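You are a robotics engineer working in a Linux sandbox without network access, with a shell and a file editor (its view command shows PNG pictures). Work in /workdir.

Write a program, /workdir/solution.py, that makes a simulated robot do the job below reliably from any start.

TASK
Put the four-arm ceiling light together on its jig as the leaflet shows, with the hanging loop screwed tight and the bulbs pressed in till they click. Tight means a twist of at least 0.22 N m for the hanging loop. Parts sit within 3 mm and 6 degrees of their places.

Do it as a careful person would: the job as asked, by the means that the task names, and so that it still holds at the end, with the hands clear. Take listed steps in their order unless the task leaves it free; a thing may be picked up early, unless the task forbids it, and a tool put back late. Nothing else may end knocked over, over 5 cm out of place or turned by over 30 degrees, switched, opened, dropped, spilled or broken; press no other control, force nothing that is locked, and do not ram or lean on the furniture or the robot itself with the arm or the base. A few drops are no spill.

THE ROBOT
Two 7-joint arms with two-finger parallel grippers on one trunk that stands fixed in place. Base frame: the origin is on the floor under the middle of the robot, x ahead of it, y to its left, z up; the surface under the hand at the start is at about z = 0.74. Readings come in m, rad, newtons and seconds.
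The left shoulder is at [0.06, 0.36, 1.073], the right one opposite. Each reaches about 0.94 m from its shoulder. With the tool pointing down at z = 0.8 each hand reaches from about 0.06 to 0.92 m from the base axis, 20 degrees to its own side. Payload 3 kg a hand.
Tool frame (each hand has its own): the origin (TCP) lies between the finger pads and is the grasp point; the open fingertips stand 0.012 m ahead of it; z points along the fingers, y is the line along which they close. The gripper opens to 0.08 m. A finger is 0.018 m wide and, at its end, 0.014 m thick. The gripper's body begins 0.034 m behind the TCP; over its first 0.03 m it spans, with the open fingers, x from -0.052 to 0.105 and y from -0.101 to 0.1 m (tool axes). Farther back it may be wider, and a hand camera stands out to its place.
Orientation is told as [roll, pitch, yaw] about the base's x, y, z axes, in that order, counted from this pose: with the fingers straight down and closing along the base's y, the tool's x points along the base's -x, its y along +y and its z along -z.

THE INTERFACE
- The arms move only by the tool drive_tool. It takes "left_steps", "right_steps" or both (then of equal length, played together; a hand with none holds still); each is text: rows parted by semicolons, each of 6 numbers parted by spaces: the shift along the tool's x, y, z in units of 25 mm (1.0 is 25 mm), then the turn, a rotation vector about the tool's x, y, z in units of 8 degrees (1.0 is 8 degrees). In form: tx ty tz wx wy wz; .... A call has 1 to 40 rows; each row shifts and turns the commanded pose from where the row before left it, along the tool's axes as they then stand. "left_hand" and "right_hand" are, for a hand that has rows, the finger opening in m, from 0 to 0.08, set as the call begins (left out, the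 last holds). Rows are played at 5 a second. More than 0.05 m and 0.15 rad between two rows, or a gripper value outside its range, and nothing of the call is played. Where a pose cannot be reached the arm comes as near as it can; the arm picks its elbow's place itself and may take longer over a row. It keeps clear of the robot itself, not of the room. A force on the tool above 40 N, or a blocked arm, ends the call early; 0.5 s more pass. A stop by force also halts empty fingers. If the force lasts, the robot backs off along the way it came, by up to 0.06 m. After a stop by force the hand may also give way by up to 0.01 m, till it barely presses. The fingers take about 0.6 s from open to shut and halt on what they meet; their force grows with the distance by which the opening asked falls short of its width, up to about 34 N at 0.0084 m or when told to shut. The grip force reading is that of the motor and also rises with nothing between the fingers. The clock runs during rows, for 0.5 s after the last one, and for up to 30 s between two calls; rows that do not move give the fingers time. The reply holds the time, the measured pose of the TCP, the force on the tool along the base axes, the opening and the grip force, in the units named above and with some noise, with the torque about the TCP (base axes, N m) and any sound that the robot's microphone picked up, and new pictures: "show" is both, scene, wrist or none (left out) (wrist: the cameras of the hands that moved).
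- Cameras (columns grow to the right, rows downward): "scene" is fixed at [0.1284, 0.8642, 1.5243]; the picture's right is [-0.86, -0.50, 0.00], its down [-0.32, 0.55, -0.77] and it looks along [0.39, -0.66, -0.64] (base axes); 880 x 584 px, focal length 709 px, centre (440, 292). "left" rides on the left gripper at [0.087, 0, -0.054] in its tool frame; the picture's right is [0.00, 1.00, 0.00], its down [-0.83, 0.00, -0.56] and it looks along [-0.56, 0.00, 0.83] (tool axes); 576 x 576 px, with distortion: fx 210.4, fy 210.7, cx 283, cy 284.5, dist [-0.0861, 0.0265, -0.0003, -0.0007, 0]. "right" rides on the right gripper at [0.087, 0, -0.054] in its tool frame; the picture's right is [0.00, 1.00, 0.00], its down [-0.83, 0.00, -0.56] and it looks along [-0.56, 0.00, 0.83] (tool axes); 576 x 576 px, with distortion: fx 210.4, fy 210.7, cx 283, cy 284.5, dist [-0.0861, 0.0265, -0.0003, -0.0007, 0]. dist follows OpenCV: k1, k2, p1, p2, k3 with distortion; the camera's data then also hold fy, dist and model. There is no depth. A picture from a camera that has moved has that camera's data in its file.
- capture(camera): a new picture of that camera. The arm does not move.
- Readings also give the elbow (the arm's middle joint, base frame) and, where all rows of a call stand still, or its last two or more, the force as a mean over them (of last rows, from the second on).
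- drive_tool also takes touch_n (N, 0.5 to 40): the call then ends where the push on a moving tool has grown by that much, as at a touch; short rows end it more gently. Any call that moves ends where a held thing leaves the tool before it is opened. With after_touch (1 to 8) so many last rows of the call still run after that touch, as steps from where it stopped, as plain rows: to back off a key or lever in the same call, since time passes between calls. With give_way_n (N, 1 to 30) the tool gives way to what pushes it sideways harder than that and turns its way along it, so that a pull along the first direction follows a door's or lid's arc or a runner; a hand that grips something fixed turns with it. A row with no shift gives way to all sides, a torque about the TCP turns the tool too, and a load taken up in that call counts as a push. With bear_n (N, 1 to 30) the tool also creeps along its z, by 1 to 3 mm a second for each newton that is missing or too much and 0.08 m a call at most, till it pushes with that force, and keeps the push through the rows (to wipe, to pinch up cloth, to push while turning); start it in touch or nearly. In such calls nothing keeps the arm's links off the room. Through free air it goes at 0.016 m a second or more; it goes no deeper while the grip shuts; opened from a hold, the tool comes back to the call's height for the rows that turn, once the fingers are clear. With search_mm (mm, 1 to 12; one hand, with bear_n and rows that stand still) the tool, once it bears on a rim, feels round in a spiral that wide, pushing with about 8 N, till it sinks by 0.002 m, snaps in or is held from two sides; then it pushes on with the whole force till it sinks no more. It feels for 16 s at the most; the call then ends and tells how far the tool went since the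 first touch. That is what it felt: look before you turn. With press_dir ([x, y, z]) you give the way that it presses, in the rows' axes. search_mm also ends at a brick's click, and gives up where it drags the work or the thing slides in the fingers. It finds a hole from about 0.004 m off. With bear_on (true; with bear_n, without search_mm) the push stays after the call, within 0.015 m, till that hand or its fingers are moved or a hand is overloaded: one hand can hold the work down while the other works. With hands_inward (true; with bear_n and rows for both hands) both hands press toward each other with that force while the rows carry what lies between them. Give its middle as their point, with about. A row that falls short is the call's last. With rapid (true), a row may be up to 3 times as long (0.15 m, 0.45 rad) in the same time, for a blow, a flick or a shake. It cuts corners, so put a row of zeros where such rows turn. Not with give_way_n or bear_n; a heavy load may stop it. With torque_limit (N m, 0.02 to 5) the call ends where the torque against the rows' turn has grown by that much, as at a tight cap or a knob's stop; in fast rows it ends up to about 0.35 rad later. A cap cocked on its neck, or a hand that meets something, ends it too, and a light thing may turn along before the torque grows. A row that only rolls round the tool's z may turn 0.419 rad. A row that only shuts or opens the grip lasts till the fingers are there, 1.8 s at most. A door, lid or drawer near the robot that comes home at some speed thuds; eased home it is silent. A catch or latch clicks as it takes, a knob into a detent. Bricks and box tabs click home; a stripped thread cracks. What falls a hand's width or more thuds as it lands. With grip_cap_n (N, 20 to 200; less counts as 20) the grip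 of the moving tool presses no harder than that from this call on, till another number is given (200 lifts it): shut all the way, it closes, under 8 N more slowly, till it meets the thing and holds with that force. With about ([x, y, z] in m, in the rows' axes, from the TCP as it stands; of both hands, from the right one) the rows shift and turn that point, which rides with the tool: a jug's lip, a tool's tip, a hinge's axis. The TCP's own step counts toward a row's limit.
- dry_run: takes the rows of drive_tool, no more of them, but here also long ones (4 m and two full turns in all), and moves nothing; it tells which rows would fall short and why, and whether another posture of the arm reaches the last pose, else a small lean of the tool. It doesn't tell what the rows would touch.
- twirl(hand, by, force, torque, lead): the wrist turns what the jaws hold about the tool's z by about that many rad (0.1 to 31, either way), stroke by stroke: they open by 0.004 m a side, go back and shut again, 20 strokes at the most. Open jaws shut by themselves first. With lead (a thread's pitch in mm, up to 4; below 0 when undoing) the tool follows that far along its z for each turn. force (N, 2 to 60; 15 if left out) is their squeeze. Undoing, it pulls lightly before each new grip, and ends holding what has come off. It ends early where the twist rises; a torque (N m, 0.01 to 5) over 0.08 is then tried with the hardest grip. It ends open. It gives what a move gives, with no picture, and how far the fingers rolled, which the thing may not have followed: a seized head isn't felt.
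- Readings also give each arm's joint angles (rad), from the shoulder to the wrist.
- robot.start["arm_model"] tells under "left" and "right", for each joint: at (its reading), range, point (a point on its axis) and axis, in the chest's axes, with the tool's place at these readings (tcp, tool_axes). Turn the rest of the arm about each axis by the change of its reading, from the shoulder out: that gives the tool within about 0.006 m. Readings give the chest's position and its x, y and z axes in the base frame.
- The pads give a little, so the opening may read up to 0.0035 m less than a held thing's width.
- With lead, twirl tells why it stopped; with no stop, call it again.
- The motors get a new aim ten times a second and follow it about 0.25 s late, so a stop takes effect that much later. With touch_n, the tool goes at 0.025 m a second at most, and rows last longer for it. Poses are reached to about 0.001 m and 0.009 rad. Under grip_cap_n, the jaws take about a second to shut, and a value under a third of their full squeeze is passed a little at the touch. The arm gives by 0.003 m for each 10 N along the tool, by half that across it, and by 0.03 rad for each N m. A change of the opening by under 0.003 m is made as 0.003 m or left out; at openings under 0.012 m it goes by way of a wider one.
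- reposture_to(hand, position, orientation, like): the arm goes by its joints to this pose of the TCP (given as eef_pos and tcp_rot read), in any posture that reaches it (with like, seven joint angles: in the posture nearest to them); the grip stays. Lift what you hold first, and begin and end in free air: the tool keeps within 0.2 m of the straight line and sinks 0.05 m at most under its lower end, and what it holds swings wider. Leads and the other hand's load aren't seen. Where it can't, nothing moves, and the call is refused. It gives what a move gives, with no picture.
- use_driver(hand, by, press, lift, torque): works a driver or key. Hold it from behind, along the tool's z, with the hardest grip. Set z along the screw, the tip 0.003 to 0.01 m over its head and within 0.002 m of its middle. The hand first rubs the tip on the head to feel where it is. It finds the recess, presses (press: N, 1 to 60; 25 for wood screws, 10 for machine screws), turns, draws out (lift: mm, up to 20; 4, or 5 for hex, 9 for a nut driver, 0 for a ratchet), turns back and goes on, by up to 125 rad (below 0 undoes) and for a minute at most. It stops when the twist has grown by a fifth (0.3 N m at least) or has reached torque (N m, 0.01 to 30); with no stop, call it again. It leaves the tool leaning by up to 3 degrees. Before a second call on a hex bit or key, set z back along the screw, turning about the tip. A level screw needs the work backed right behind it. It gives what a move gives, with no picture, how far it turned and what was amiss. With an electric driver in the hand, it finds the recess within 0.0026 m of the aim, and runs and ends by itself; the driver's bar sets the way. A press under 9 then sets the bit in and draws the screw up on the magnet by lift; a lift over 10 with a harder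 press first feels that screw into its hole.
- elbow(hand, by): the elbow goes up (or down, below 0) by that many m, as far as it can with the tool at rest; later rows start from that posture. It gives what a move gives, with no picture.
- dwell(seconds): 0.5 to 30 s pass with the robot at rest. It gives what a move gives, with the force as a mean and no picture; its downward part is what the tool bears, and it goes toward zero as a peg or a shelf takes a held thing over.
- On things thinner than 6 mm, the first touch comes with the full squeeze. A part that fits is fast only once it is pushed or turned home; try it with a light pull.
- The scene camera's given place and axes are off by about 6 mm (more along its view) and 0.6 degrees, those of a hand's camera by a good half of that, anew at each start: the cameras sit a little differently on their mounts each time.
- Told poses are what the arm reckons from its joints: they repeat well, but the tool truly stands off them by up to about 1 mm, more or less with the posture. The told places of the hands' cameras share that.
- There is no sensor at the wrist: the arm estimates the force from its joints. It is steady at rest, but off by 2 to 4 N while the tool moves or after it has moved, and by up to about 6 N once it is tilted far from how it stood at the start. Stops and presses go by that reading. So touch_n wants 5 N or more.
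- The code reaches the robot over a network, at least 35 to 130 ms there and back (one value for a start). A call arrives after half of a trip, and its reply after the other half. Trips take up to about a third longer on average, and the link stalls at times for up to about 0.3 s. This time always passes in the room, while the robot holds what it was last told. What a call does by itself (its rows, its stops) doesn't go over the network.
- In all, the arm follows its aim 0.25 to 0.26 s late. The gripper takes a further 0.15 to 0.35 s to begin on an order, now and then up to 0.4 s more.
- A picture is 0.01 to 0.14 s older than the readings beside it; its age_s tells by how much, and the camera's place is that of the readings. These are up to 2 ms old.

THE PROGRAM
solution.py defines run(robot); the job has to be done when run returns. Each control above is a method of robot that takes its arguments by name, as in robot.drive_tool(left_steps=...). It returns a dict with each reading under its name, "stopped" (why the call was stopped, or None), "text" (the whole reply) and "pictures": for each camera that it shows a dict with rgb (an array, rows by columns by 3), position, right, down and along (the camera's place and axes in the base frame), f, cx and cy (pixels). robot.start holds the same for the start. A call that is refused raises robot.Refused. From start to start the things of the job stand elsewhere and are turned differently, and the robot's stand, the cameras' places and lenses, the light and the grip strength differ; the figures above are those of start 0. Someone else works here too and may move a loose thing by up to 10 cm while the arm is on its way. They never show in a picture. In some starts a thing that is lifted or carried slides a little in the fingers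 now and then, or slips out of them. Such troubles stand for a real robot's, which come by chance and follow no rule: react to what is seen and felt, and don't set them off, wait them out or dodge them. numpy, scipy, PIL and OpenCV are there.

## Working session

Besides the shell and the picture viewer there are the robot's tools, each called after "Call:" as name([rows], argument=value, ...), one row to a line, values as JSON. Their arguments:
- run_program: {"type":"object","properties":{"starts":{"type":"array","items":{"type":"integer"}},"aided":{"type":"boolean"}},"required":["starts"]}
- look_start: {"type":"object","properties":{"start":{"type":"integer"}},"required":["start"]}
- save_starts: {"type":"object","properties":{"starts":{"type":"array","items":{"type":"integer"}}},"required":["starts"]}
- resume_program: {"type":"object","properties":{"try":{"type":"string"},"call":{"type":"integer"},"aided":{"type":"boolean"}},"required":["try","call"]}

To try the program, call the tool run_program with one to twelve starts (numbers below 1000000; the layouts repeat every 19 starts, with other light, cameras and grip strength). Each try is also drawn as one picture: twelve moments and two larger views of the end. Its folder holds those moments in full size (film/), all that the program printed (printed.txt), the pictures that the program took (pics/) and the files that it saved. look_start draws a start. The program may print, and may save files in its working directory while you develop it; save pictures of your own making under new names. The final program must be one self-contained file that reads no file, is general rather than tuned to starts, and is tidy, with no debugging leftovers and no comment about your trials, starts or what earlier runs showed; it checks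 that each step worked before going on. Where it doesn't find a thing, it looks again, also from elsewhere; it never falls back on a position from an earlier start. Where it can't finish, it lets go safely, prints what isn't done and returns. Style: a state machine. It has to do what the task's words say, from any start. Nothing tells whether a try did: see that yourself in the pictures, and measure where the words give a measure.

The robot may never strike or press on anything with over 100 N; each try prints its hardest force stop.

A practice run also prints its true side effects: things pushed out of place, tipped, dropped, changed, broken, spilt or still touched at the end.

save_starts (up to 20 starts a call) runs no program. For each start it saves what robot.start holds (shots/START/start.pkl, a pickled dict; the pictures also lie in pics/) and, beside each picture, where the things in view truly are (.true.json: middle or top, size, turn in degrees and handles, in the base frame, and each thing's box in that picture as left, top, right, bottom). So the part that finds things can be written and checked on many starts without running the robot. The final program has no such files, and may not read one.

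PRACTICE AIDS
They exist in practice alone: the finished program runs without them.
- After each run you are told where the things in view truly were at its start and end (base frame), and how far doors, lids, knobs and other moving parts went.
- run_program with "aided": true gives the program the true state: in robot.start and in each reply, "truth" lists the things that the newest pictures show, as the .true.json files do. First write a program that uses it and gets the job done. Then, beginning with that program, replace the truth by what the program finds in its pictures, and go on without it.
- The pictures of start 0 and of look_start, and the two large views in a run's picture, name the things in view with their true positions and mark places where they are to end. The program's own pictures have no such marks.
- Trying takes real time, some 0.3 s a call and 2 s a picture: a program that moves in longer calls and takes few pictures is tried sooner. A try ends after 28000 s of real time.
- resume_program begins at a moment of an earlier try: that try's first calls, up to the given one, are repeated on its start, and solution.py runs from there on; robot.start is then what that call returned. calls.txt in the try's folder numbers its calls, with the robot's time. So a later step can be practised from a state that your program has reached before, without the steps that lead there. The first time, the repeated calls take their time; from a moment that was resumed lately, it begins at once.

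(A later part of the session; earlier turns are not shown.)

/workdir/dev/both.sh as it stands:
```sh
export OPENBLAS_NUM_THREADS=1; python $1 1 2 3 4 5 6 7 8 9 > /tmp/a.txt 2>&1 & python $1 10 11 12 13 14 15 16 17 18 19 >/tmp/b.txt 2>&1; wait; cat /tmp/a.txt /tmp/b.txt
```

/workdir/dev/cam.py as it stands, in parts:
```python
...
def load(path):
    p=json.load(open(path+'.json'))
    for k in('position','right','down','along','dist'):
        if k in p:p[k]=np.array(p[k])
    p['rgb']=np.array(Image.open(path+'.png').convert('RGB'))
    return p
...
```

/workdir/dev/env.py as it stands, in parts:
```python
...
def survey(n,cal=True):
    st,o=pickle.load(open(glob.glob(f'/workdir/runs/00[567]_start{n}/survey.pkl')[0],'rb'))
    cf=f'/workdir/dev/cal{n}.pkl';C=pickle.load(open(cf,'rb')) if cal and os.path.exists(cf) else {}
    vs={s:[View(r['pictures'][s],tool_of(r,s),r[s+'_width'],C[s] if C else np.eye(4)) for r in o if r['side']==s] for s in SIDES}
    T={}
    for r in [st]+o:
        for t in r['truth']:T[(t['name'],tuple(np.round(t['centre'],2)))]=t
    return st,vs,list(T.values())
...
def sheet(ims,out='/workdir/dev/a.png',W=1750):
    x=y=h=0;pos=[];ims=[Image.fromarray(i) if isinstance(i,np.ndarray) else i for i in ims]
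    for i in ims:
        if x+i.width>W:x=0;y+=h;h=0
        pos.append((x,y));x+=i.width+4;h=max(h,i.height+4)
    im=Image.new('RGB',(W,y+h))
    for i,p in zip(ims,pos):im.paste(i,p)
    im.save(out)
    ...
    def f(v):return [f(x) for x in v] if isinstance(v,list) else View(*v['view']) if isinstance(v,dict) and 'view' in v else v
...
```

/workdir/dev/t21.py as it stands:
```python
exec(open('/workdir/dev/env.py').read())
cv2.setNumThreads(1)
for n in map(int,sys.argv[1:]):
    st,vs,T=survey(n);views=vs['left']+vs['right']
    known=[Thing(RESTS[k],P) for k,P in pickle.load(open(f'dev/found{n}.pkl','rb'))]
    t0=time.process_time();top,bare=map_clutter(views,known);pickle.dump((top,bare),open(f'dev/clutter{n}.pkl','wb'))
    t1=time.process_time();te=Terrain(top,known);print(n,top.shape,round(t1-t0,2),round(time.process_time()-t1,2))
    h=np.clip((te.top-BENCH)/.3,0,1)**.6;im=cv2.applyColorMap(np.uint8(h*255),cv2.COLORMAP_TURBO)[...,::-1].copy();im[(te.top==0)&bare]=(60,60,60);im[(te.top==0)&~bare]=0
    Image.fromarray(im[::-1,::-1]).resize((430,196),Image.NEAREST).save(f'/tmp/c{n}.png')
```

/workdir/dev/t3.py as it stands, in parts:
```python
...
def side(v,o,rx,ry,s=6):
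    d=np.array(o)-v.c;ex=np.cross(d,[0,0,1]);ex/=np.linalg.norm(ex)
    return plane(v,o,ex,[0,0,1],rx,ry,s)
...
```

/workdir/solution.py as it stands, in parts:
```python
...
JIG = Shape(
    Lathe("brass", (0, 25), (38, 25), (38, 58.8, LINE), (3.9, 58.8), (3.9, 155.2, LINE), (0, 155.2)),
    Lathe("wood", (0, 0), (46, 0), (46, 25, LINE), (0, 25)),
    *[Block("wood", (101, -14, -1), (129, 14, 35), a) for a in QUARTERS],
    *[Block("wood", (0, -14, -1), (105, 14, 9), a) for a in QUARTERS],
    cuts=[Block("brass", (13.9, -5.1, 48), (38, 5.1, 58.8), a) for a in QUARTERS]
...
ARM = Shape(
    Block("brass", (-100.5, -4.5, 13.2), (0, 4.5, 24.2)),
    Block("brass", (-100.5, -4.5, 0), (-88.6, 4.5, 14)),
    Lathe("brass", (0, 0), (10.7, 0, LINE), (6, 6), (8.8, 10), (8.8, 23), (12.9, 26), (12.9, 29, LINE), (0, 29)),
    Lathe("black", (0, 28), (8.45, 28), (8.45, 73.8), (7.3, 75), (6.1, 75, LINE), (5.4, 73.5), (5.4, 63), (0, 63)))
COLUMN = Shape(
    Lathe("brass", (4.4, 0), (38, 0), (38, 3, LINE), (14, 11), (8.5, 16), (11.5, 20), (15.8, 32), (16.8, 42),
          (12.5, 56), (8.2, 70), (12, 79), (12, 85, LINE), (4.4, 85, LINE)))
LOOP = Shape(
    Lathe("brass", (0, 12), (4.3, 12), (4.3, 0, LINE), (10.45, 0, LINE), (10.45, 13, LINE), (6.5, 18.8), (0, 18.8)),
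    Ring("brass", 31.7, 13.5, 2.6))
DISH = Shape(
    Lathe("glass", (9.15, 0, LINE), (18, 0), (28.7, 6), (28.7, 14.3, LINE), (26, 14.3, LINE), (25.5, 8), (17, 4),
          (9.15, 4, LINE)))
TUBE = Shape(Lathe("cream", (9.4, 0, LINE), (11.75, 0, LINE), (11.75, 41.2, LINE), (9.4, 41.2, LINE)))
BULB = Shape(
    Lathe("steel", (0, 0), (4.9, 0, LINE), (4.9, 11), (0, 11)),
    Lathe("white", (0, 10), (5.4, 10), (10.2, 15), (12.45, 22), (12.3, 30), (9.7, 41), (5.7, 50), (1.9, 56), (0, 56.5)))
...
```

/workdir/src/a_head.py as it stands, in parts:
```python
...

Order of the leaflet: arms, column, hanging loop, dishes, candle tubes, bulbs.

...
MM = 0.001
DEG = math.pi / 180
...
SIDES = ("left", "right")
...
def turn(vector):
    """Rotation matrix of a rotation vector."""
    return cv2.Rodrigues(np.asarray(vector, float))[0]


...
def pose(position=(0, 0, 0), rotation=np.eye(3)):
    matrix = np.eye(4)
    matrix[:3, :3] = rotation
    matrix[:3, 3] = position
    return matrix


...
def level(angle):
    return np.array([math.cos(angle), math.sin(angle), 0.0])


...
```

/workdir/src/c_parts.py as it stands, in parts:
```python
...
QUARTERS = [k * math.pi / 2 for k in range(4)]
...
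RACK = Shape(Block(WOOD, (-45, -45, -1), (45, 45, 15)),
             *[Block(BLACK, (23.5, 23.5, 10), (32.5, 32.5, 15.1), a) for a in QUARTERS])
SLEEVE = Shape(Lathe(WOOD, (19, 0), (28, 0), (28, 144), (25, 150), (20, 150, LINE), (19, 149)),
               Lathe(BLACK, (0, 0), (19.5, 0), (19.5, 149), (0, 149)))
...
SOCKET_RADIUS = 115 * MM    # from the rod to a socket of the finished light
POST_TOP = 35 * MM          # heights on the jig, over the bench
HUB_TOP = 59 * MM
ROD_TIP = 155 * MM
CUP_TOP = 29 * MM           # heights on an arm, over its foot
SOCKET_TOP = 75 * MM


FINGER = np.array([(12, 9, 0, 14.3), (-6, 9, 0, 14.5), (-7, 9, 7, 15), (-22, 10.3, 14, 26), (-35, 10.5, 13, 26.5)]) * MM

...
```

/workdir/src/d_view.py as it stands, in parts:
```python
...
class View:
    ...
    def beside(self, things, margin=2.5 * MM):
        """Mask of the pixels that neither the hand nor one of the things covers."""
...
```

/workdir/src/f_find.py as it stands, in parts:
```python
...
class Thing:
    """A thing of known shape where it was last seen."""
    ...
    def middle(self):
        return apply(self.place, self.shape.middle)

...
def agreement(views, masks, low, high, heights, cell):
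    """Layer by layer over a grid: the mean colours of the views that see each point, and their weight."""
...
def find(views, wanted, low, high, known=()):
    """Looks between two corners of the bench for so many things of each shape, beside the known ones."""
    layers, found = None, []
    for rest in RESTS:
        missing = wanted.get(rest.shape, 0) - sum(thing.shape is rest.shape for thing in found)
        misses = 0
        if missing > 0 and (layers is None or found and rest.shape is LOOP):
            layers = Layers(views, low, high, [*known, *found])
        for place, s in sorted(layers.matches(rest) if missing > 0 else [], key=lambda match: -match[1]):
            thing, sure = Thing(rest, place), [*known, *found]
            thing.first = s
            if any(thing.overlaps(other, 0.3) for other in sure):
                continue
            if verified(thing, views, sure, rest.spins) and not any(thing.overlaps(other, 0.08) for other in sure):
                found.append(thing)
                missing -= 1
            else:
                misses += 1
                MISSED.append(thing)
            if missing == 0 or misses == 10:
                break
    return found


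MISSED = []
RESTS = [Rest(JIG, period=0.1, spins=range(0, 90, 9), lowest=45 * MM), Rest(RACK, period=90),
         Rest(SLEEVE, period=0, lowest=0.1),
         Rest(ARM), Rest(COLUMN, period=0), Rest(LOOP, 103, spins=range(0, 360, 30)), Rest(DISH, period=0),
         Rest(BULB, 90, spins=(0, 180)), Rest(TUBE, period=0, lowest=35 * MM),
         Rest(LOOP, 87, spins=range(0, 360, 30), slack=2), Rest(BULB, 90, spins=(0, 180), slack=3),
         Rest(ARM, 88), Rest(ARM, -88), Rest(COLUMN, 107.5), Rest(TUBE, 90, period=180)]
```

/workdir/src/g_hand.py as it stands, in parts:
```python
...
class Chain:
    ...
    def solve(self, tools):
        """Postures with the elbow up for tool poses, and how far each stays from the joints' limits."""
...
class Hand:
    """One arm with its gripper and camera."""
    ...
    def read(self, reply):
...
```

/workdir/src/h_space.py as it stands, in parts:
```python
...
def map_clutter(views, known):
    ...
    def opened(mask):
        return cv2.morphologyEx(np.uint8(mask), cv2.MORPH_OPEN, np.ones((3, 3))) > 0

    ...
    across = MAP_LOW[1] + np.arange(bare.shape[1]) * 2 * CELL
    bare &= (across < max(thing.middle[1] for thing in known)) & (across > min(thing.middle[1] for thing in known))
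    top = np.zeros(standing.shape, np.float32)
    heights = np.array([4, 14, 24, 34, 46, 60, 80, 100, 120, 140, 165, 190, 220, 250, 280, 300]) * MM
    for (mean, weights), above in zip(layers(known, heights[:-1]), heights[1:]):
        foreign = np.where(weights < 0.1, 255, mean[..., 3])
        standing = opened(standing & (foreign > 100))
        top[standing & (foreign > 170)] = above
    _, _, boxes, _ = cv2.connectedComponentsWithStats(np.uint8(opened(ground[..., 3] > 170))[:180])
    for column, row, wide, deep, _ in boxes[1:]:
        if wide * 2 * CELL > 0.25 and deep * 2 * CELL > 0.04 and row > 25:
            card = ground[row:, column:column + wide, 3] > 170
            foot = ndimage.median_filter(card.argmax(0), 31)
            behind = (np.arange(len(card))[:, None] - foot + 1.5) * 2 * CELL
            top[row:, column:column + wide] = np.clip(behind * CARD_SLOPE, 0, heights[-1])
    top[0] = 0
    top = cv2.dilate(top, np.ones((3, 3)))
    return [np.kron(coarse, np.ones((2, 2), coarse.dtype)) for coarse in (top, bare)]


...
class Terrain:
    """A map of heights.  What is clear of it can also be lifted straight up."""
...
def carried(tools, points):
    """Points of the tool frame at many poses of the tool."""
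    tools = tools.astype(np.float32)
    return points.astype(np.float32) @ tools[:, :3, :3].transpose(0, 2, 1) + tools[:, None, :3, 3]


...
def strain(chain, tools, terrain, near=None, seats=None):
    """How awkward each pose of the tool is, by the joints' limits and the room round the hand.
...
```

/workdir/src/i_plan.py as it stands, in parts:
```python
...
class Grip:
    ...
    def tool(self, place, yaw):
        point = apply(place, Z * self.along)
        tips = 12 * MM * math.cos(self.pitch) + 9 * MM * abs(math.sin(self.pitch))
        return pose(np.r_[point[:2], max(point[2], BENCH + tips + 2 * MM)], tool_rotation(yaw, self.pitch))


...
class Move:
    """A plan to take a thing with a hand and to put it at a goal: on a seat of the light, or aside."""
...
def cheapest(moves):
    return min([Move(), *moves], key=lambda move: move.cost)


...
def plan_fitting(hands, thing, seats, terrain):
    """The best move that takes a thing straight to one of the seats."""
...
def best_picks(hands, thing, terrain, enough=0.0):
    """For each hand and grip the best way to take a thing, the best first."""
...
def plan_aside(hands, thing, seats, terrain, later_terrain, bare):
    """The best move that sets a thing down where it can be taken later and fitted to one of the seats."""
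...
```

```bash
cd /workdir; cat dev/xlib.py; ls dev runs | head -120
```

```text
import pickle,os,time
np.set_printoptions(precision=2,suppress=True,linewidth=200)
def at(x,y,z,yaw=0,pitch=0):return pose([x,y,z],tool_rotation(yaw*DEG,pitch*DEG))
def say(h,tag=''):
    extra=[l for l in h.reply['text'].split('\n') if not l.startswith(('stops so','left_','right_','time','chest','left joints','right joints'))]
    print(tag,'t',h.reply['time'],h.tool[:3,3]*1e3,np.degrees(h.reply[h.side+'_tcp_rot']).round(1),'F',h.force,'T',h.torque,'w',round(h.width*1e3,1),h.reply[h.side+'_gripper_force'],'err',(h.tool-h.aim)[:3,3]*1e3,np.degrees(turn_vector(h.tool[:3,:3]@h.aim[:3,:3].T)),[e.replace('; the commanded pose now lies on the row\'s line, as far along as the tool got','').replace('the force on the tool changed by as much as was asked','TOUCH') for e in extra] or '')
SAVED={}
def raw(v):
    if isinstance(v,list):return [raw(x) for x in v]
    if not isinstance(v,View):return v
    R=v.told[:3,:3]
    return dict(view=(dict(rgb=v.rgb,position=v.told[:3,3],right=R[:,0],down=R[:,1],along=R[:,2],f=v.focal[0],fy=v.focal[1],cx=v.centre[0],cy=v.centre[1],dist=v.lens),v.tool,v.opening,inverse(v.told)@v.frame))
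def keep(name,v):
    SAVED[name]=raw(v);pickle.dump(SAVED,open('saved.pkl','wb'));return v
def setup(robot,state=None):
    if 'arm_model' not in robot.start:robot.start['arm_model']=pickle.load(open('/workdir/shots/0/start.pkl','rb'))['arm_model']
    L,R=Hand(robot,'left'),Hand(robot,'right')
    L.mount=pose(np.array([2.28,.74,.38])*MM,turn(np.array([-.47,-.1,3.07])*MM));R.mount=pose(np.array([-3.35,-1.77,-7.14])*MM,turn(np.array([-7.58,-.86,-3.28])*MM))
    if state:
        S=pickle.load(open('/workdir/runs/'+state+'/saved.pkl','rb'));SAVED.update({k:v for k,v in S.items() if isinstance(v,np.ndarray)})
    return L,R
def up(h,mm,**k):return h.drive([shifted(h.aim,Z*mm*MM)],**k)
def armpose(x,y,yaw):return pose(np.r_[np.array([x,y])+level(yaw*DEG)[:2]*.04375,BENCH],turn(Z*yaw*DEG))
def pick(h,shape,P,grasp,opening,tag,deg=0,back=.07):
    """grasp: tool pose in the part's frame"""
    T=P@grasp;glide(h,shifted(h.tool,Z*max(0,.98-h.tool[2,3])));glide(h,pose(np.r_[T[:2,3],.98],T[:3,:3]),opening=opening)
    h.drive([shifted(T,Z*back)]);v=keep(tag+'_pre',h.look());P=keep(tag+'_P',seek(shape,P,[v],2,deg));T=P@grasp
    h.drive([shifted(T,Z*.008)],stride=.015);h.drive([T],stride=.003,rest=1)
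    h.drive([],rest=1,opening=0);G=inverse(h.tool)@P
    up(h,40,stride=.015);print(h.stopped);v=keep(tag+'_held',h.look());say(h,'held');assert h.width>.004;return keep(tag+'_G',inhand(shape,G,[v],deg))
def glide(h,T,**k):
    y0=h.reply[h.side+'_tcp_rot'][2];y1=math.atan2(-T[0,1],T[1,1])
    q=h.chain.solve([T])[0][0];want=h.chain.mirror*((q[6]-q[0])-(h.angles[6]-h.angles[0]-h.angles[2]));dy=want+wrap(y1-y0-want)
    p0=h.reply[h.side+'_tcp_rot'][1];p1=math.asin(T[2,0])
    n=max(1,int(abs(dy)/1.0)+1)
    path=[pose(h.tool[:3,3]+(T[:3,3]-h.tool[:3,3])*s,tool_rotation(y0+dy*s,p0+(p1-p0)*s)) for s in np.arange(1,n)/n]+[T]
    return h.drive(path,**k)
def seek(shape,P,views,mm=2.5,deg=0,z=0,others=()):
    c=apply(P,shape.middle)
    ways=shifts(X*mm*MM,Y*mm*MM)+(shifts(Z*z*MM) if z else [])+(turns(c,Z*deg*DEG) if deg else [])
    Q,s=measure(shape,P,views,ways,others);print('  seek',Q[:3,3]*1e3,'yaw',round(heading(Q[:3,0])/DEG,2),'moved',(Q-P)[:3,3]*1e3,'sup',round(s,2));return Q
def inhand(shape,G,views,spin=0,others=()):
    ways=shifts(X*1.5*MM,Y*.6*MM,Z*1.5*MM)+turns(np.zeros(3),Y*3*DEG,X*.7*DEG)+(turns(G[:3,3],G[:3,2]*spin*DEG) if spin else [])
    Q,s=measure(shape,G,views,ways,others,True);print('  inhand',Q[:3,3]*1e3,'moved',(Q-G)[:3,3]*1e3,np.degrees(turn_vector(Q[:3,:3]@G[:3,:3].T)),'sup',round(s,2));return Q
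def lying(shape,x,y,hd,tilt):
    R=turn(Z*hd*DEG)@turn(Y*tilt*DEG)@turn(Z*math.pi/2);P=pose([0,0,0],R);p=apply(P,shape.points);c=apply(P,shape.middle)
    return pose([x-c[0],y-c[1],BENCH-p[:,2].min()],R)
def spun(goal,G,yaw):
    T=goal@inverse(G);return turned_about(T,Z*wrap(yaw*DEG-math.atan2(-T[0,1],T[1,1])),goal[:3,3])
dev:
a.png
b.png
both.sh
build.py
c.png
cal1.pkl
cal10.pkl
cal11.pkl
cal12.pkl
cal13.pkl
cal14.pkl
cal15.pkl
cal16.pkl
cal17.pkl
cal18.pkl
cal19.pkl
cal2.pkl
cal3.pkl
cal4.pkl
cal5.pkl
cal6.pkl
cal7.pkl
cal8.pkl
cal9.pkl
cam.py
clutter1.pkl
clutter10.pkl
clutter11.pkl
clutter12.pkl
clutter13.pkl
clutter14.pkl
clutter15.pkl
clutter16.pkl
clutter17.pkl
clutter18.pkl
clutter19.pkl
clutter2.pkl
clutter3.pkl
clutter4.pkl
clutter5.pkl
clutter6.pkl
clutter7.pkl
clutter8.pkl
clutter9.pkl
col.pkl
dims.py
env.py
found1.pkl
found10.pkl
found11.pkl
found12.pkl
found13.pkl
found14.pkl
found15.pkl
found16.pkl
found17.pkl
found18.pkl
found19.pkl
found2.pkl
found3.pkl
found4.pkl
found5.pkl
found6.pkl
found7.pkl
found8.pkl
found9.pkl
lib0.py
m0.png
m1.png
m2.png
m3.png
m4.png
mont.py
o1
o2
t1.py
t10.py
t11.py
t12.py
t13.py
t14.py
t15.py
t16.py
t17.py
t18.py
t19.py
t2.py
t20.py
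t21.py
t3.py
t4.py
t5.py
t6.py
t7.py
t8.py
t9.py
truth.txt
x1.py
x10.py
x2.py
x3.py
x4.py
x5.py
x6.py
x7.py
x8.py
x9.py
xlib.py

runs:
002_start0
003_start0
004_start0
005_start1
005_start2
005_start3
006_start10
006_start11
006_start4
```

View /workdir/start0/pics/000_scene.png

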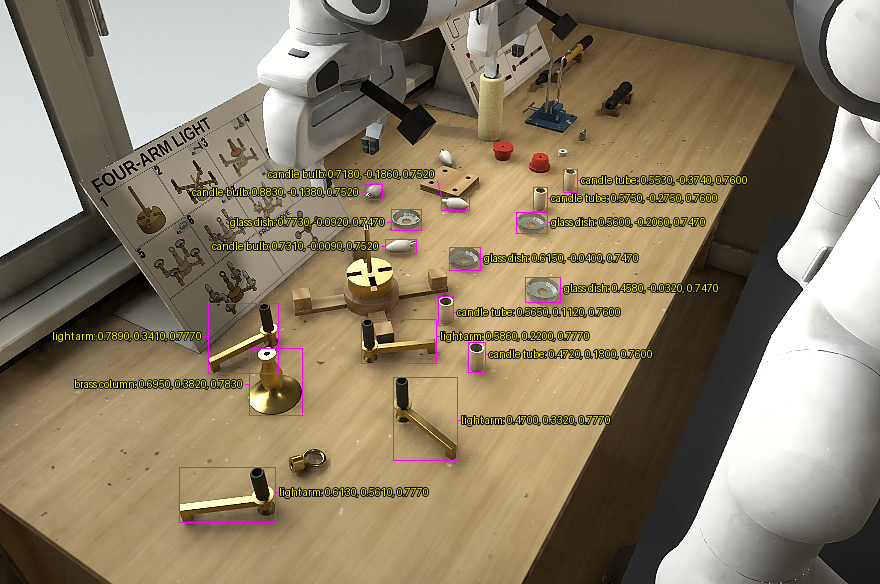

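```bash
cd /workdir; cat > dev/t22.py <<'E'
exec(open('/workdir/dev/env.py').read())
cv2.setNumThreads(1)
ims=[]
for n in map(int,sys.argv[1:]):
    st,vs,T=survey(n);views=vs['left']+vs['right']
    known=[Thing(RESTS[k],P) for k,P in pickle.load(open(f'dev/found{n}.pkl','rb'))]
    g,w=next(agreement(views,[v.beside(known) for v in views],MAP_LOW,MAP_HIGH-CELL,[4*MM],2*CELL))
    top,bare=pickle.load(open(f'dev/clutter{n}.pkl','rb'))
    ims.append(Image.fromarray(np.uint8(g[::-1,::-1,3])).convert('RGB').resize((870,397)))
    ims.append(Image.fromarray(cv2.applyColorMap(np.uint8(np.clip(top/.3,0,1)**.6*255),cv2.COLORMAP_TURBO)[::-1,::-1,::-1].copy()).resize((870,397)))
sheet(ims)
E
python dev/t22.py 2 19 5
```

```text
(no output)
```

View /workdir/dev/a.png

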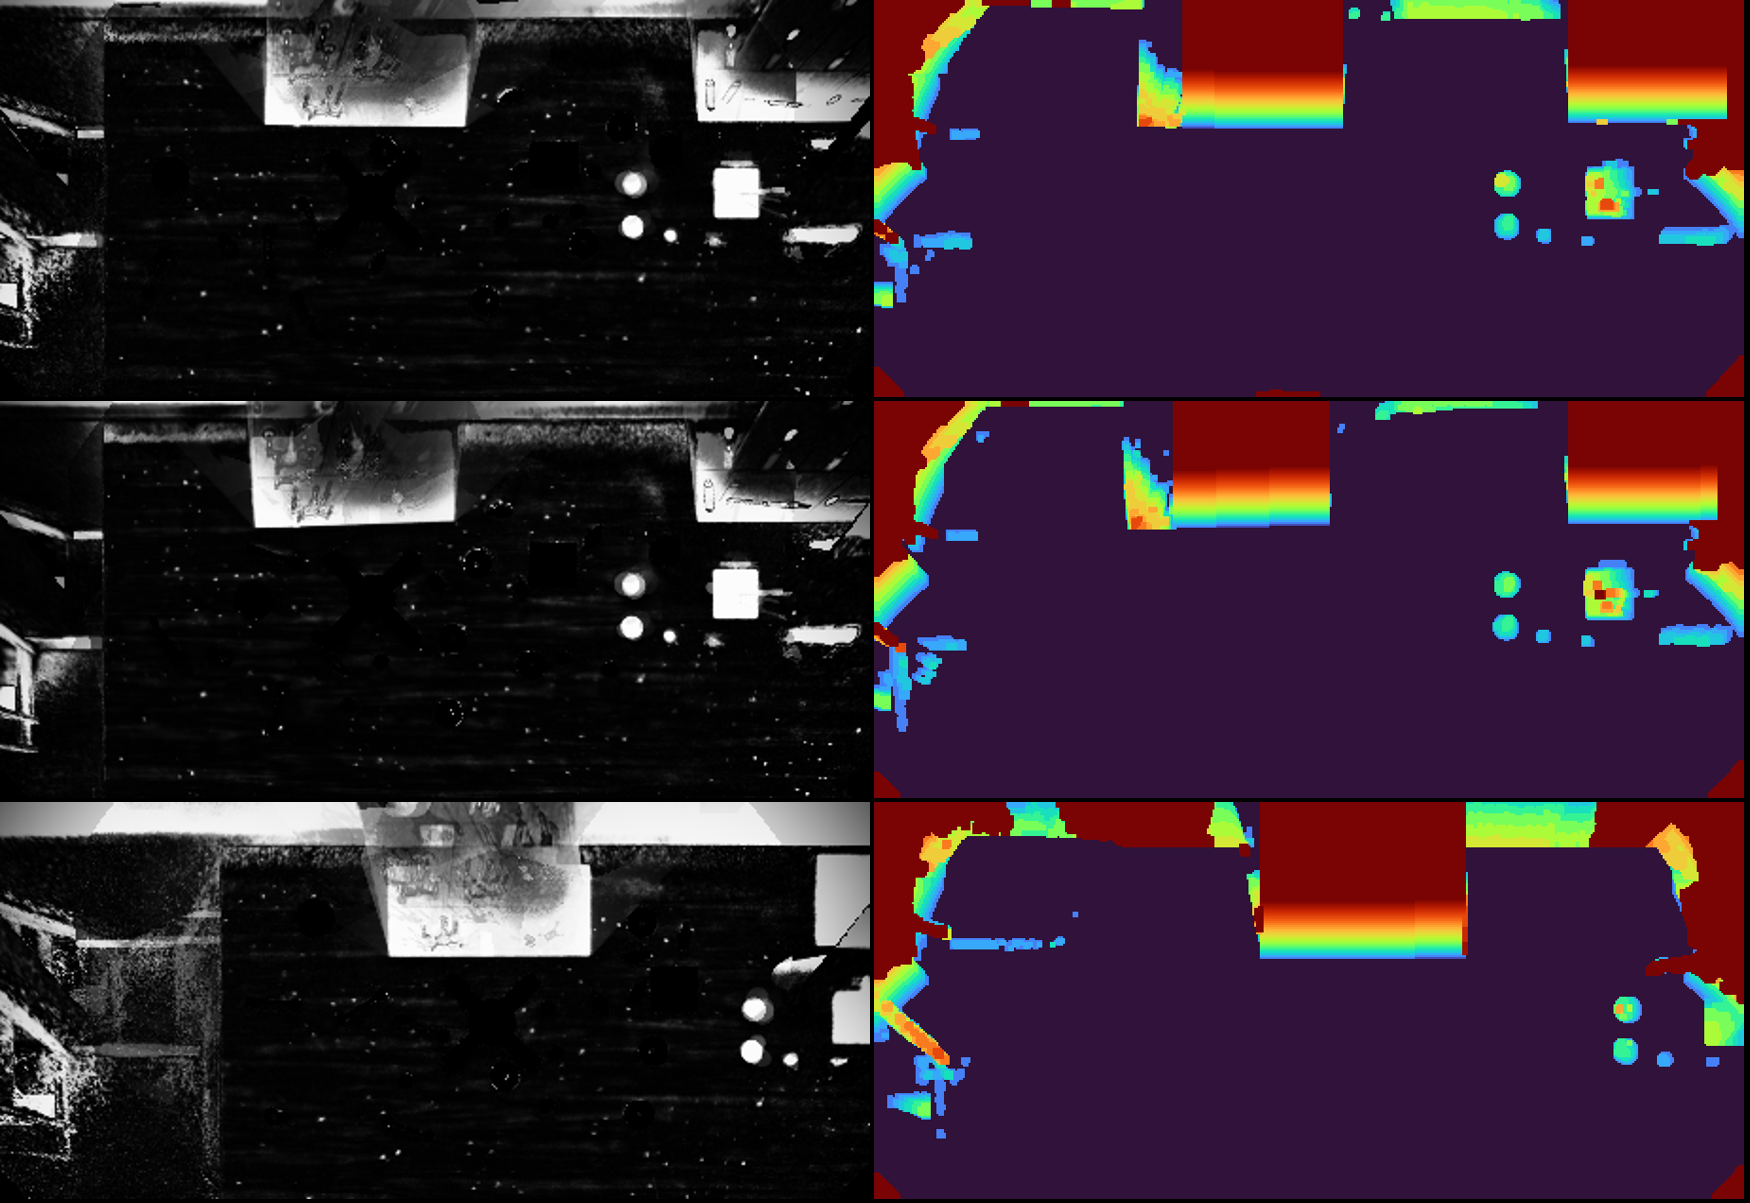

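```bash
cd /workdir; python - <<'E'
import re
s=open('src/h_space.py').read()
s=s.replace("np.uint8(opened(ground[..., 3] > 170))[:180])","np.uint8(opened(ground[..., 3] > 120))[:180])")
s=s.replace("card = ground[row:, column:column + wide, 3] > 170","card = ground[row:, column:column + wide, 3] > 120")
open('src/h_space.py','w').write(s)
s=open('src/f_find.py').read()
s=s.replace("            thing.first = s\n","").replace("                MISSED.append(thing)\n","").replace("MISSED = []\n","").replace("for place, s in sorted","for place, _ in sorted")
open('src/f_find.py','w').write(s)
E
cat > dev/t18.py <<'E'
exec(open('/workdir/dev/env.py').read())
cv2.setNumThreads(1)
NAME={JIG:'jig',RACK:'rack',SLEEVE:'sleeve',ARM:'arm',COLUMN:'column',LOOP:'loop',DISH:'dish',TUBE:'tube',BULB:'bulb'}
W={JIG:1,RACK:1,SLEEVE:1,ARM:4,COLUMN:1,LOOP:1,DISH:4,TUBE:4,BULB:4}
for n in map(int,sys.argv[1:]):
    st,vs,T=survey(n);views=vs['left']+vs['right'];t0=time.process_time()
    F=find(views,W,(.3,-.82),(1.0,.68))
    pickle.dump([(RESTS.index(f.rest),f.place) for f in F],open(f'dev/found{n}.pkl','wb'))
    print(n,'cpu',round(time.process_time()-t0,1),'missing',{NAME[k]:c-sum(f.shape is k for f in F) for k,c in W.items() if c!=sum(f.shape is k for f in F)},'lowest',*[(NAME[f.shape],round(f.score,2)) for f in sorted(F,key=lambda f:f.score)[:2]],[(NAME[f.shape],(f.middle[:2]*1e3).round()) for f in F if f.shape in(JIG,RACK,SLEEVE)])
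    for t in T:
        d=min(((np.linalg.norm((f.middle-t['centre'])[:2]),NAME[f.shape]) for f in F))
        if d[0]>.003 or d[1] not in t['name']:print('    truth',t['name'],t['centre'],t.get('tilt'),d)
E
bash dev/both.sh dev/t18.py; bash dev/both.sh dev/t21.py >/dev/null; python - <<'E'
exec(open('/workdir/dev/env.py').read())
sheet([Image.open(f'/tmp/c{n}.png') for n in range(1,20)])
E
```

```text
1 cpu 20.5 missing {} lowest ('sleeve', 0.59) ('bulb', 0.59) [('jig', array([700.,  29.])), ('rack', array([ 769., -355.])), ('sleeve', array([ 799., -591.]))]
2 cpu 18.8 missing {} lowest ('dish', 0.56) ('sleeve', 0.61) [('jig', array([699., 130.])), ('rack', array([ 769., -255.])), ('sleeve', array([ 799., -491.]))]
3 cpu 21.2 missing {'sleeve': 1} lowest ('dish', 0.51) ('dish', 0.54) [('jig', array([ 650., -120.])), ('rack', array([ 721., -505.]))]
4 cpu 14.7 missing {} lowest ('loop', 0.5) ('jig', 0.57) [('jig', array([651., 130.])), ('rack', array([ 721., -255.])), ('sleeve', array([ 750., -490.]))]
5 cpu 19.5 missing {'sleeve': 1} lowest ('loop', 0.59) ('tube', 0.6) [('jig', array([ 652., -121.])), ('rack', array([ 721., -507.]))]
6 cpu 15.1 missing {} lowest ('dish', 0.47) ('tube', 0.48) [('jig', array([651., 181.])), ('rack', array([ 720., -205.])), ('sleeve', array([ 750., -440.]))]
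7 cpu 13.5 missing {} lowest ('dish', 0.56) ('jig', 0.6) [('jig', array([651., -20.])), ('rack', array([ 722., -405.])), ('sleeve', array([ 752., -640.]))]
8 cpu 13.1 missing {} lowest ('dish', 0.58) ('dish', 0.59) [('jig', array([750.,  31.])), ('rack', array([ 820., -353.])), ('sleeve', array([ 851., -588.]))]
9 cpu 15.1 missing {} lowest ('dish', 0.5) ('dish', 0.5) [('jig', array([650., -20.])), ('rack', array([ 719., -404.])), ('sleeve', array([ 749., -640.]))]
10 cpu 15.3 missing {} lowest ('loop', 0.51) ('arm', 0.59) [('jig', array([700., -71.])), ('rack', array([ 770., -456.])), ('sleeve', array([ 800., -692.]))]
11 cpu 24.9 missing {} lowest ('tube', 0.45) ('tube', 0.45) [('jig', array([651., -20.])), ('rack', array([ 721., -405.])), ('sleeve', array([ 751., -640.]))]
12 cpu 14.4 missing {} lowest ('loop', 0.61) ('dish', 0.62) [('jig', array([650., -19.])), ('rack', array([ 720., -404.])), ('sleeve', array([ 750., -640.]))]
13 cpu 18.3 missing {} lowest ('loop', 0.48) ('arm', 0.55) [('jig', array([701.,  80.])), ('rack', array([ 770., -305.])), ('sleeve', array([ 800., -540.]))]
14 cpu 24.1 missing {} lowest ('sleeve', 0.49) ('jig', 0.51) [('jig', array([651.,  30.])), ('rack', array([ 722., -354.])), ('sleeve', array([ 752., -590.]))]
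15 cpu 15.1 missing {} lowest ('tube', 0.45) ('tube', 0.51) [('jig', array([700., 131.])), ('rack', array([ 770., -255.])), ('sleeve', array([ 800., -490.]))]
16 cpu 13.2 missing {} lowest ('jig', 0.52) ('loop', 0.54) [('jig', array([650.,  80.])), ('rack', array([ 721., -304.])), ('sleeve', array([ 751., -539.]))]
17 cpu 12.2 missing {} lowest ('dish', 0.57) ('sleeve', 0.6) [('jig', array([700., 130.])), ('rack', array([ 770., -254.])), ('sleeve', array([ 801., -489.]))]
18 cpu 19.9 missing {} lowest ('dish', 0.55) ('dish', 0.59) [('jig', array([701.,  31.])), ('rack', array([ 770., -355.])), ('sleeve', array([ 800., -591.]))]
19 cpu 12.3 missing {} lowest ('dish', 0.57) ('jig', 0.62) [('jig', array([700., 130.])), ('rack', array([ 769., -254.])), ('sleeve', array([ 800., -489.]))]
```

View /workdir/dev/a.png

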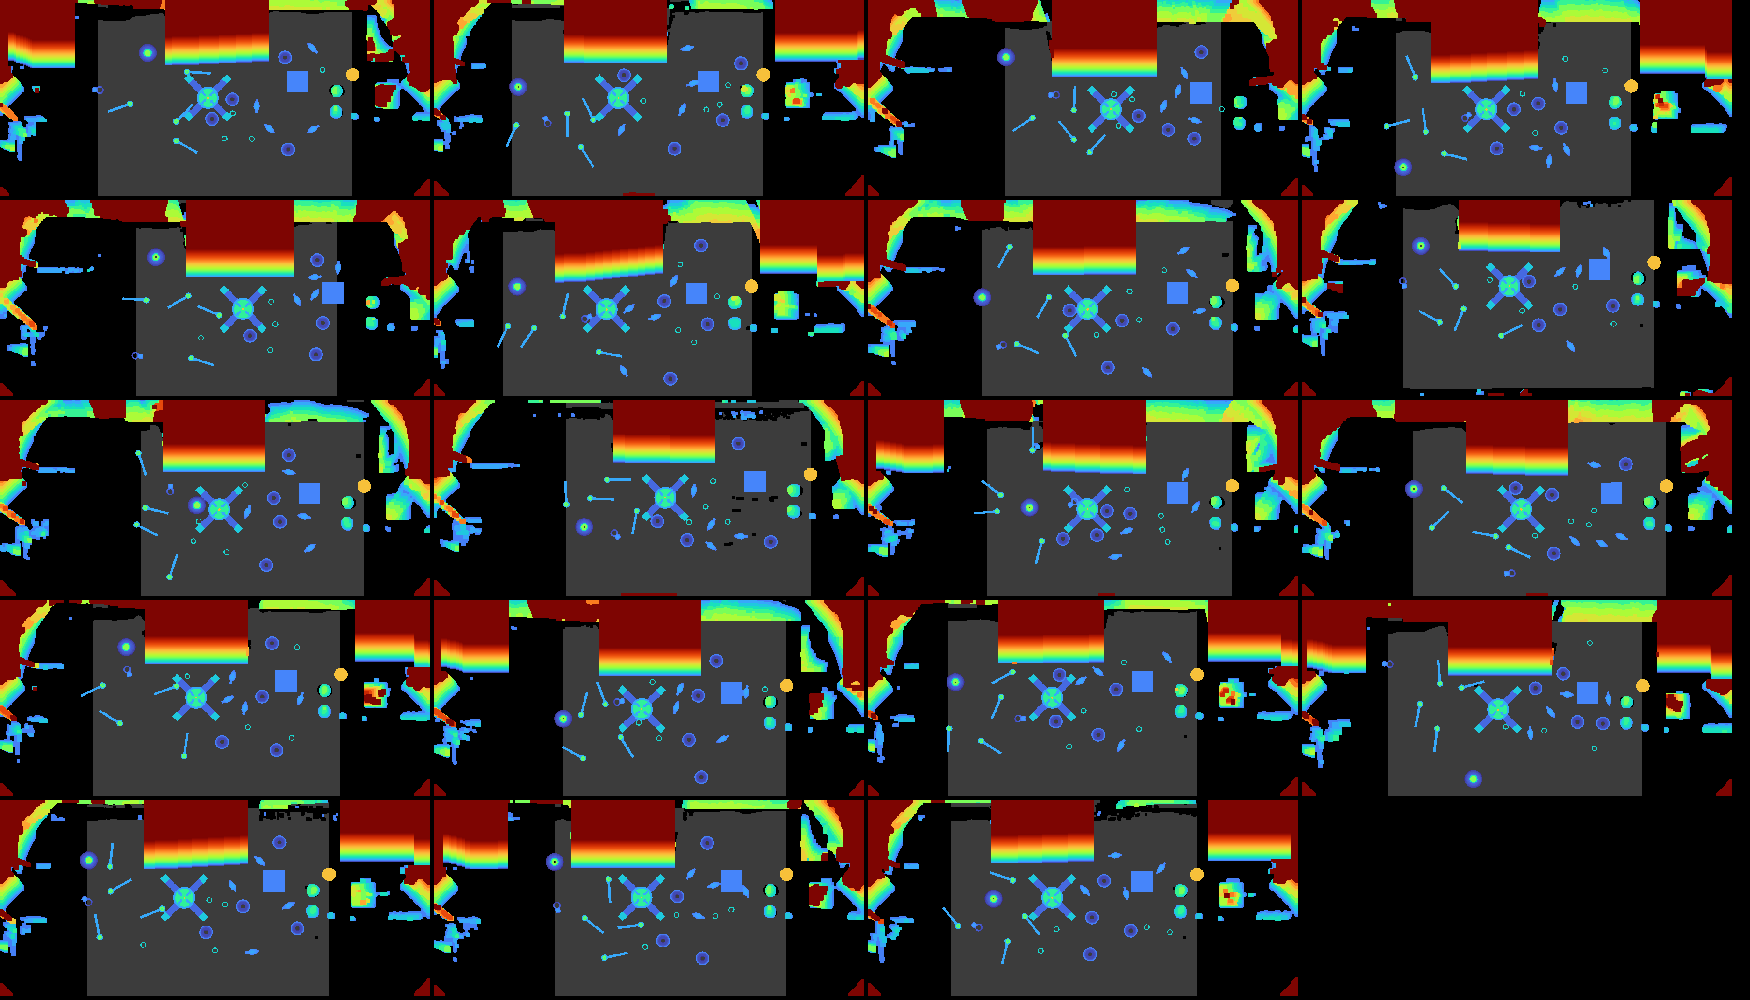

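```bash
cd /workdir; cat > src/j_bench.py <<'E'


# --------------------------------------------------------------- the bench

NAMES = {ARM: "arm", COLUMN: "column", LOOP: "hanging loop", DISH: "dish", TUBE: "candle tube", BULB: "bulb"}
ORDER = list(NAMES)
WANTED = {JIG: 1, RACK: 1, SLEEVE: 1, ARM: 4, COLUMN: 1, LOOP: 1, DISH: 4, TUBE: 4, BULB: 4}
EASY = 3.0      # a move of this cost is made without looking for a better way


class Seat:
    """The place of one part on the light.  It rests on the part of another seat, or on the jig."""

    def __init__(self, jig, shape, offset, under=None):
        self.jig, self.shape, self.offset, self.under = jig, shape, offset, under
        self.part = None

    @property
    def place(self):
        return self.jig.place @ self.offset


class Bench:
    """All that is known of the bench: fixtures, loose parts and the light so far."""

    def __init__(self, things, clutter, bare):
        self.things, self.clutter, self.bare = things, clutter, bare
        self.jig = next(thing for thing in things if thing.shape is JIG)
        arms = [Seat(self.jig, ARM, pose(level(a) * SOCKET_RADIUS + Z * POST_TOP, turn(Z * a))) for a in QUARTERS]
        column = Seat(self.jig, COLUMN, pose(Z * HUB_TOP))
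        self.seats = [*arms, column, Seat(self.jig, LOOP, pose(Z * (HUB_TOP + COLUMN_TOP)), column)]
        for shape, height in ((DISH, CUP_TOP), (TUBE, DISH_FLOOR), (BULB, BULB_FOOT)):
            self.seats += [Seat(self.jig, shape, arm.offset @ pose(Z * height), arm) for arm in arms]

    def loose(self, *shapes):
        fitted = [seat.part for seat in self.seats]
        return [thing for thing in self.things if thing.shape in (shapes or ORDER) and thing not in fitted]

    def open_seats(self, *shapes):
        return [seat for seat in self.seats if seat.part is None and seat.shape in (shapes or ORDER)]

    def missing(self):
        counts = {shape: count - sum(thing.shape is shape for thing in self.things) for shape, count in WANTED.items()}
        return {shape: count for shape, count in counts.items() if count > 0}

    def terrain(self, *without):
        return Terrain(self.clutter, [thing for thing in self.things if thing not in without])

    def terrain_in_turn(self, thing, *without):
        """The terrain round a part once the light has grown up to its step."""
        steps = ORDER[:ORDER.index(thing.shape) + (WANTED[thing.shape] > 1)]
        grown = self.open_seats(*steps) if steps else []
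        return Terrain(self.clutter, [t for t in self.things if t is not thing and t not in without] + grown)

    def aside(self, hands, thing):
        return plan_aside(hands, thing, self.open_seats(thing.shape), self.terrain(thing),
                          self.terrain_in_turn(thing), self.bare)

    def clearing_move(self, hands):
        """A move that takes a part out of the way before the light shuts it in, or None."""
        for thing in self.loose():
            if np.linalg.norm((thing.middle - self.jig.middle)[:2]) > 0.3 or thing in self.open_to_the_end:
                continue
            gone = self.loose(*ORDER[:ORDER.index(thing.shape)]) if thing.shape is not ARM else []
            later = cheapest(best_picks(hands, thing, self.terrain_in_turn(thing, *gone), EASY)).cost
            if later > EASY and later > cheapest(best_picks(hands, thing, self.terrain(thing), EASY)).cost + 2:
                move = self.aside(hands, thing)
                if move.thing:
                    return move
            self.open_to_the_end.append(thing)
        return None

    def fitting_move(self, hands):
        """The best move for the step that the light has come to: it fits a part or helps to."""
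        shape = self.open_seats()[0].shape
        seats, parts = self.open_seats(shape), self.loose(shape)
        direct = Move()
        for thing in parts:
            direct = cheapest([direct, plan_fitting(hands, thing, seats, self.terrain(thing))])
            if direct.cost < EASY / 2:
                break
        if direct.cost < EASY:
            return direct
        relay = cheapest(self.aside(hands, thing) for thing in parts)
        return direct if direct.cost < relay.cost + 2 else relay
E
python - <<'E'
s=open('/workdir/src/c_parts.py').read()
s=s.replace("""ROD_TIP = 155 * MM
CUP_TOP = 29 * MM           # heights on an arm, over its foot
""","""ROD_TIP = 155 * MM
COLUMN_TOP = 85 * MM        # over its own foot
CUP_TOP = 29 * MM           # heights on an arm, over its foot
DISH_FLOOR = 33 * MM
BULB_FOOT = 64.5 * MM
""")
open('/workdir/src/c_parts.py','w').write(s)
s=open('/workdir/src/j_bench.py').read()
s=s.replace("        self.jig = next(","        self.open_to_the_end = []\n        self.jig = next(")
open('/workdir/src/j_bench.py','w').write(s)
E
cat > dev/t23.py <<'E'
exec(open('/workdir/dev/env.py').read())
cv2.setNumThreads(1)
class Fake:
    def __init__(s,st):s.start=st
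def world(n):
    st=pickle.load(open(f'/workdir/shots/{n}/start.pkl','rb')) if os.path.exists(f'/workdir/shots/{n}/start.pkl') else survey(n)[0]
    hands=[Hand(Fake(st),s) for s in SIDES]
    known=[Thing(RESTS[k],P) for k,P in pickle.load(open(f'/workdir/dev/found{n}.pkl','rb'))]
    return hands,Bench(known,*pickle.load(open(f'/workdir/dev/clutter{n}.pkl','rb')))
def tell(m):
    return f"{NAMES[m.thing.shape][-4:]}{'' if m.seat else '>ASIDE'}:{m.hand.side[0]}{m.grip.pitch/DEG:.0f}{'t' if m.grip.opening-m.grip.width<.01 else ''}:{m.cost:.1f}"
if __name__=='__main__':
  for n in map(int,sys.argv[1:]):
    hands,b=world(n);t0=time.process_time();out=[]
    for k in range(40):
        if not b.open_seats():break
        m=b.clearing_move(hands) or b.fitting_move(hands)
        if not m.thing:
            sh=b.open_seats()[0].shape;out.append('STUCK '+NAMES[sh]+str([(t.middle*1e3).round() for t in b.loose(sh)]))
            for s,t in zip(b.open_seats(sh),b.loose(sh)):s.part=t;t.place=s.place
            continue
        out.append(tell(m));m.thing.place=m.goal
        if m.seat:m.seat.part=m.thing
    print(n,'cpu',round(time.process_time()-t0),len(out),*out,flush=True)
E
export OPENBLAS_NUM_THREADS=1; python dev/t23.py 1 2
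```

```text
1 cpu 22 21 arm>ASIDE:l-20:1.4 tube>ASIDE:r20:2.6 arm:r0:0.4 arm:l0:0.4 arm:l0:0.5 arm:r20:3.0 lumn:l-20:0.7 loop:l45:0.3 dish:l-20:0.6 dish:r35:2.3 STUCK dish[array([609.,  12., 747.]), array([693., -75., 747.])] tube:r20:0.7 tube:r0:0.6 tube:l0:0.4 tube:l20:0.7 bulb:r45:0.4 bulb:r45:0.4 bulb>ASIDE:r20:1.6 bulb:l45:0.4 bulb>ASIDE:r45:6.9 bulb:l45:0.5
2 cpu 16 22 bulb>ASIDE:r0:1.5 tube>ASIDE:r0:1.0 arm:l0:0.5 arm:l20:0.5 arm:l0:0.5 arm:l35:2.9 lumn:l0:0.4 loop>ASIDE:l45:0.7 loop:l45:0.3 dish:l-20:0.6 dish:r-20:1.3 STUCK dish[array([ 847., -395.,  747.]), array([797., 106., 747.])] tube:r-20:1.3 tube:r0:0.4 tube:r20:0.9 tube:l20:0.9 bulb:l45:0.3 bulb>ASIDE:l0:1.0 bulb:l45:0.4 bulb>ASIDE:r0t:4.2 bulb:r45:0.3 STUCK bulb[array([ 912., -165.,  752.])]
```

```bash
cd /workdir; cat > dev/t24.py <<'E'
__name__='x';exec(open('/workdir/dev/t23.py').read())
n=int(sys.argv[1]);hands,b=world(n)
for s in b.seats[:6]:
    t=b.loose(s.shape)[0];t.place=s.place;s.part=t
te=b.terrain()
for seat in b.open_seats(DISH):
    print('seat',seat.place[:3,3]*1e3)
    for h in hands:
        for g in STANDING_GRIPS[DISH][:10:2]:
            tools=np.array([g.tool(seat.place,y) for y in YAWS]);ang,lee=h.chain.solve(tools)
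            c=strain(h.chain,tools,te,seats=np.array([seat.place[:3,3]]*24))
            room=te.room(carried(tools,HAND_POINTS))
            print(h.side[0],f'{g.pitch/DEG:4.0f}',''.join('-' if l<.06 else 'x' if not np.isfinite(k) else str(min(9,int(k))) for l,k in zip(lee,c)),''.join('x' if r<0 else str(min(9,int(r/.002))) for r in room))
E
python dev/t24.py 1
```

```text
seat [781.05 110.75 804.  ]
l    0 xxxxxxx---xxxxxxxxxxxxxx 22xxxx1xxxxx0x120x1xxxx2
l  -20 40xxxx---------xxxxxxxxx 11xxx1xxxxxxxxxxxxx10xxx
l   20 ---xxxxx--xx40xxxxx----- 112xxxx10xxx112211xxxx01
l  -35 xxxxx-----------xxx2xx-- xxxxxxxxxxxxxxxxxxx22xxx
l   35 ----xxx2xx--xxxxxx------ xxxxxxx22xxxxxxxxxxxxxxx
r    0 ------------------------ 22xxxx1xxxxx0x120x1xxxx2
r  -20 -xxx-------------------- 11xxx1xxxxxxxxxxxxx10xxx
r   20 -------------xxx-------- 112xxxx10xxx112211xxxx01
r  -35 xxxxxx-----------------x xxxxxxxxxxxxxxxxxxx22xxx
r   35 -----------xxxx--x------ xxxxxxx22xxxxxxxxxxxxxxx
seat [618.42 110.88 804.  ]
l    0 xxxxxxx--xxxxxxxxxxxxxxx 22x0x222xxx222x0x2222222
l  -20 2099x---xxxxxxxxxxxxxx-- 1100xx11xxx11xx001111111
l   20 xxxxxxxxx---2099xxxxxxxx 1xx0011111111100xx111111
l  -35 --------xxxxxxxxxxx0xx-- 2220xxxxxxxxxxx022222222
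l   35 xxxxxxx0xx--200xxxxxxxxx xxx0222222222220xxx0xxx1
r    0 xxxxxxxxxxxxxxxxx--xxxxx 22x0x222xxx222x0x2222222
r  -20 0099xxxxxxxxxxx-x----xx0 1100xx11xxx11xx001111111
r   20 xxx-xxxxxxx00099--xxxxxx 1xx0011111111100xx111111
r  -35 01--xxxxxxx-----------xx 2220xxxxxxxxxxx022222222
r   35 -------0xxxx01--xxxxxxx- xxx0222222222220xxx0xxx1
seat [618.29 -51.76 804.  ]
l    0 xxxxxx--xxxxxxxxxxxxxxxx 22222222xxx222xxx222xxx2
l  -20 0000----xxxxxxxxxxxxxxx0 111111110xxx11xxx11xxx01
l   20 xxxxxxxx-xx000212xxxxxxx 1111111xxx01111111110xxx
l  -35 012---------xxxxxxxxx--x 222222221xxxxxxxxxxxxx22
l   35 xxxxxxxxx--x000xxxxx---- xxxxxxxxxx22222222221xxx
r    0 xxxxxxxxxxxxxxxx---xxxxx 22222222xxx222xxx222xxx2
r  -20 0--40xxxxxxxxxxxx---xxx0 111111110xxx11xxx11xxx01
r   20 xxxxxxxxxxx00---6xxxxxxx 1111111xxx01111111110xxx
r  -35 1---xxxxxxxxxxxxx------x 222222221xxxxxxxxxxxxx22
r   35 xxxxxxxxxxxx1---xxxxxxxx xxxxxxxxxx22222222221xxx
seat [780.93 -51.88 804.  ]
l    0 ------------------------ 22x0x222222121x0x222xxx2
l  -20 2xx---------------xxxxx0 1xx00110x0xxxxxxxx01xxx1
l   20 ------x--xx02xx--------- 1100xx0111211xx00110x011
l  -35 xxx---------------xxxx-x xxx0221xxxxxxxxxxxxxxxxx
l   35 ------xxx--xxxx--------- x02xxxx1xxx0xxx0221xxxx1
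r    0 xxxxxxxxxxxxxxxx--xxxxxx 22x0x222222121x0x222xxx2
r  -20 2xx99xxxx----------xxxx0 1xx00110x0xxxxxxxx01xxx1
r   20 -------xxxx02xx--xxxx--- 1100xx0111211xx00110x011
r  -35 x--xxxxx------------xxxx xxx0221xxxxxxxxxxxxxxxxx
r   35 --------xxxxx--xxxxx---- x02xxxx1xxx0xxx0221xxxx1
```

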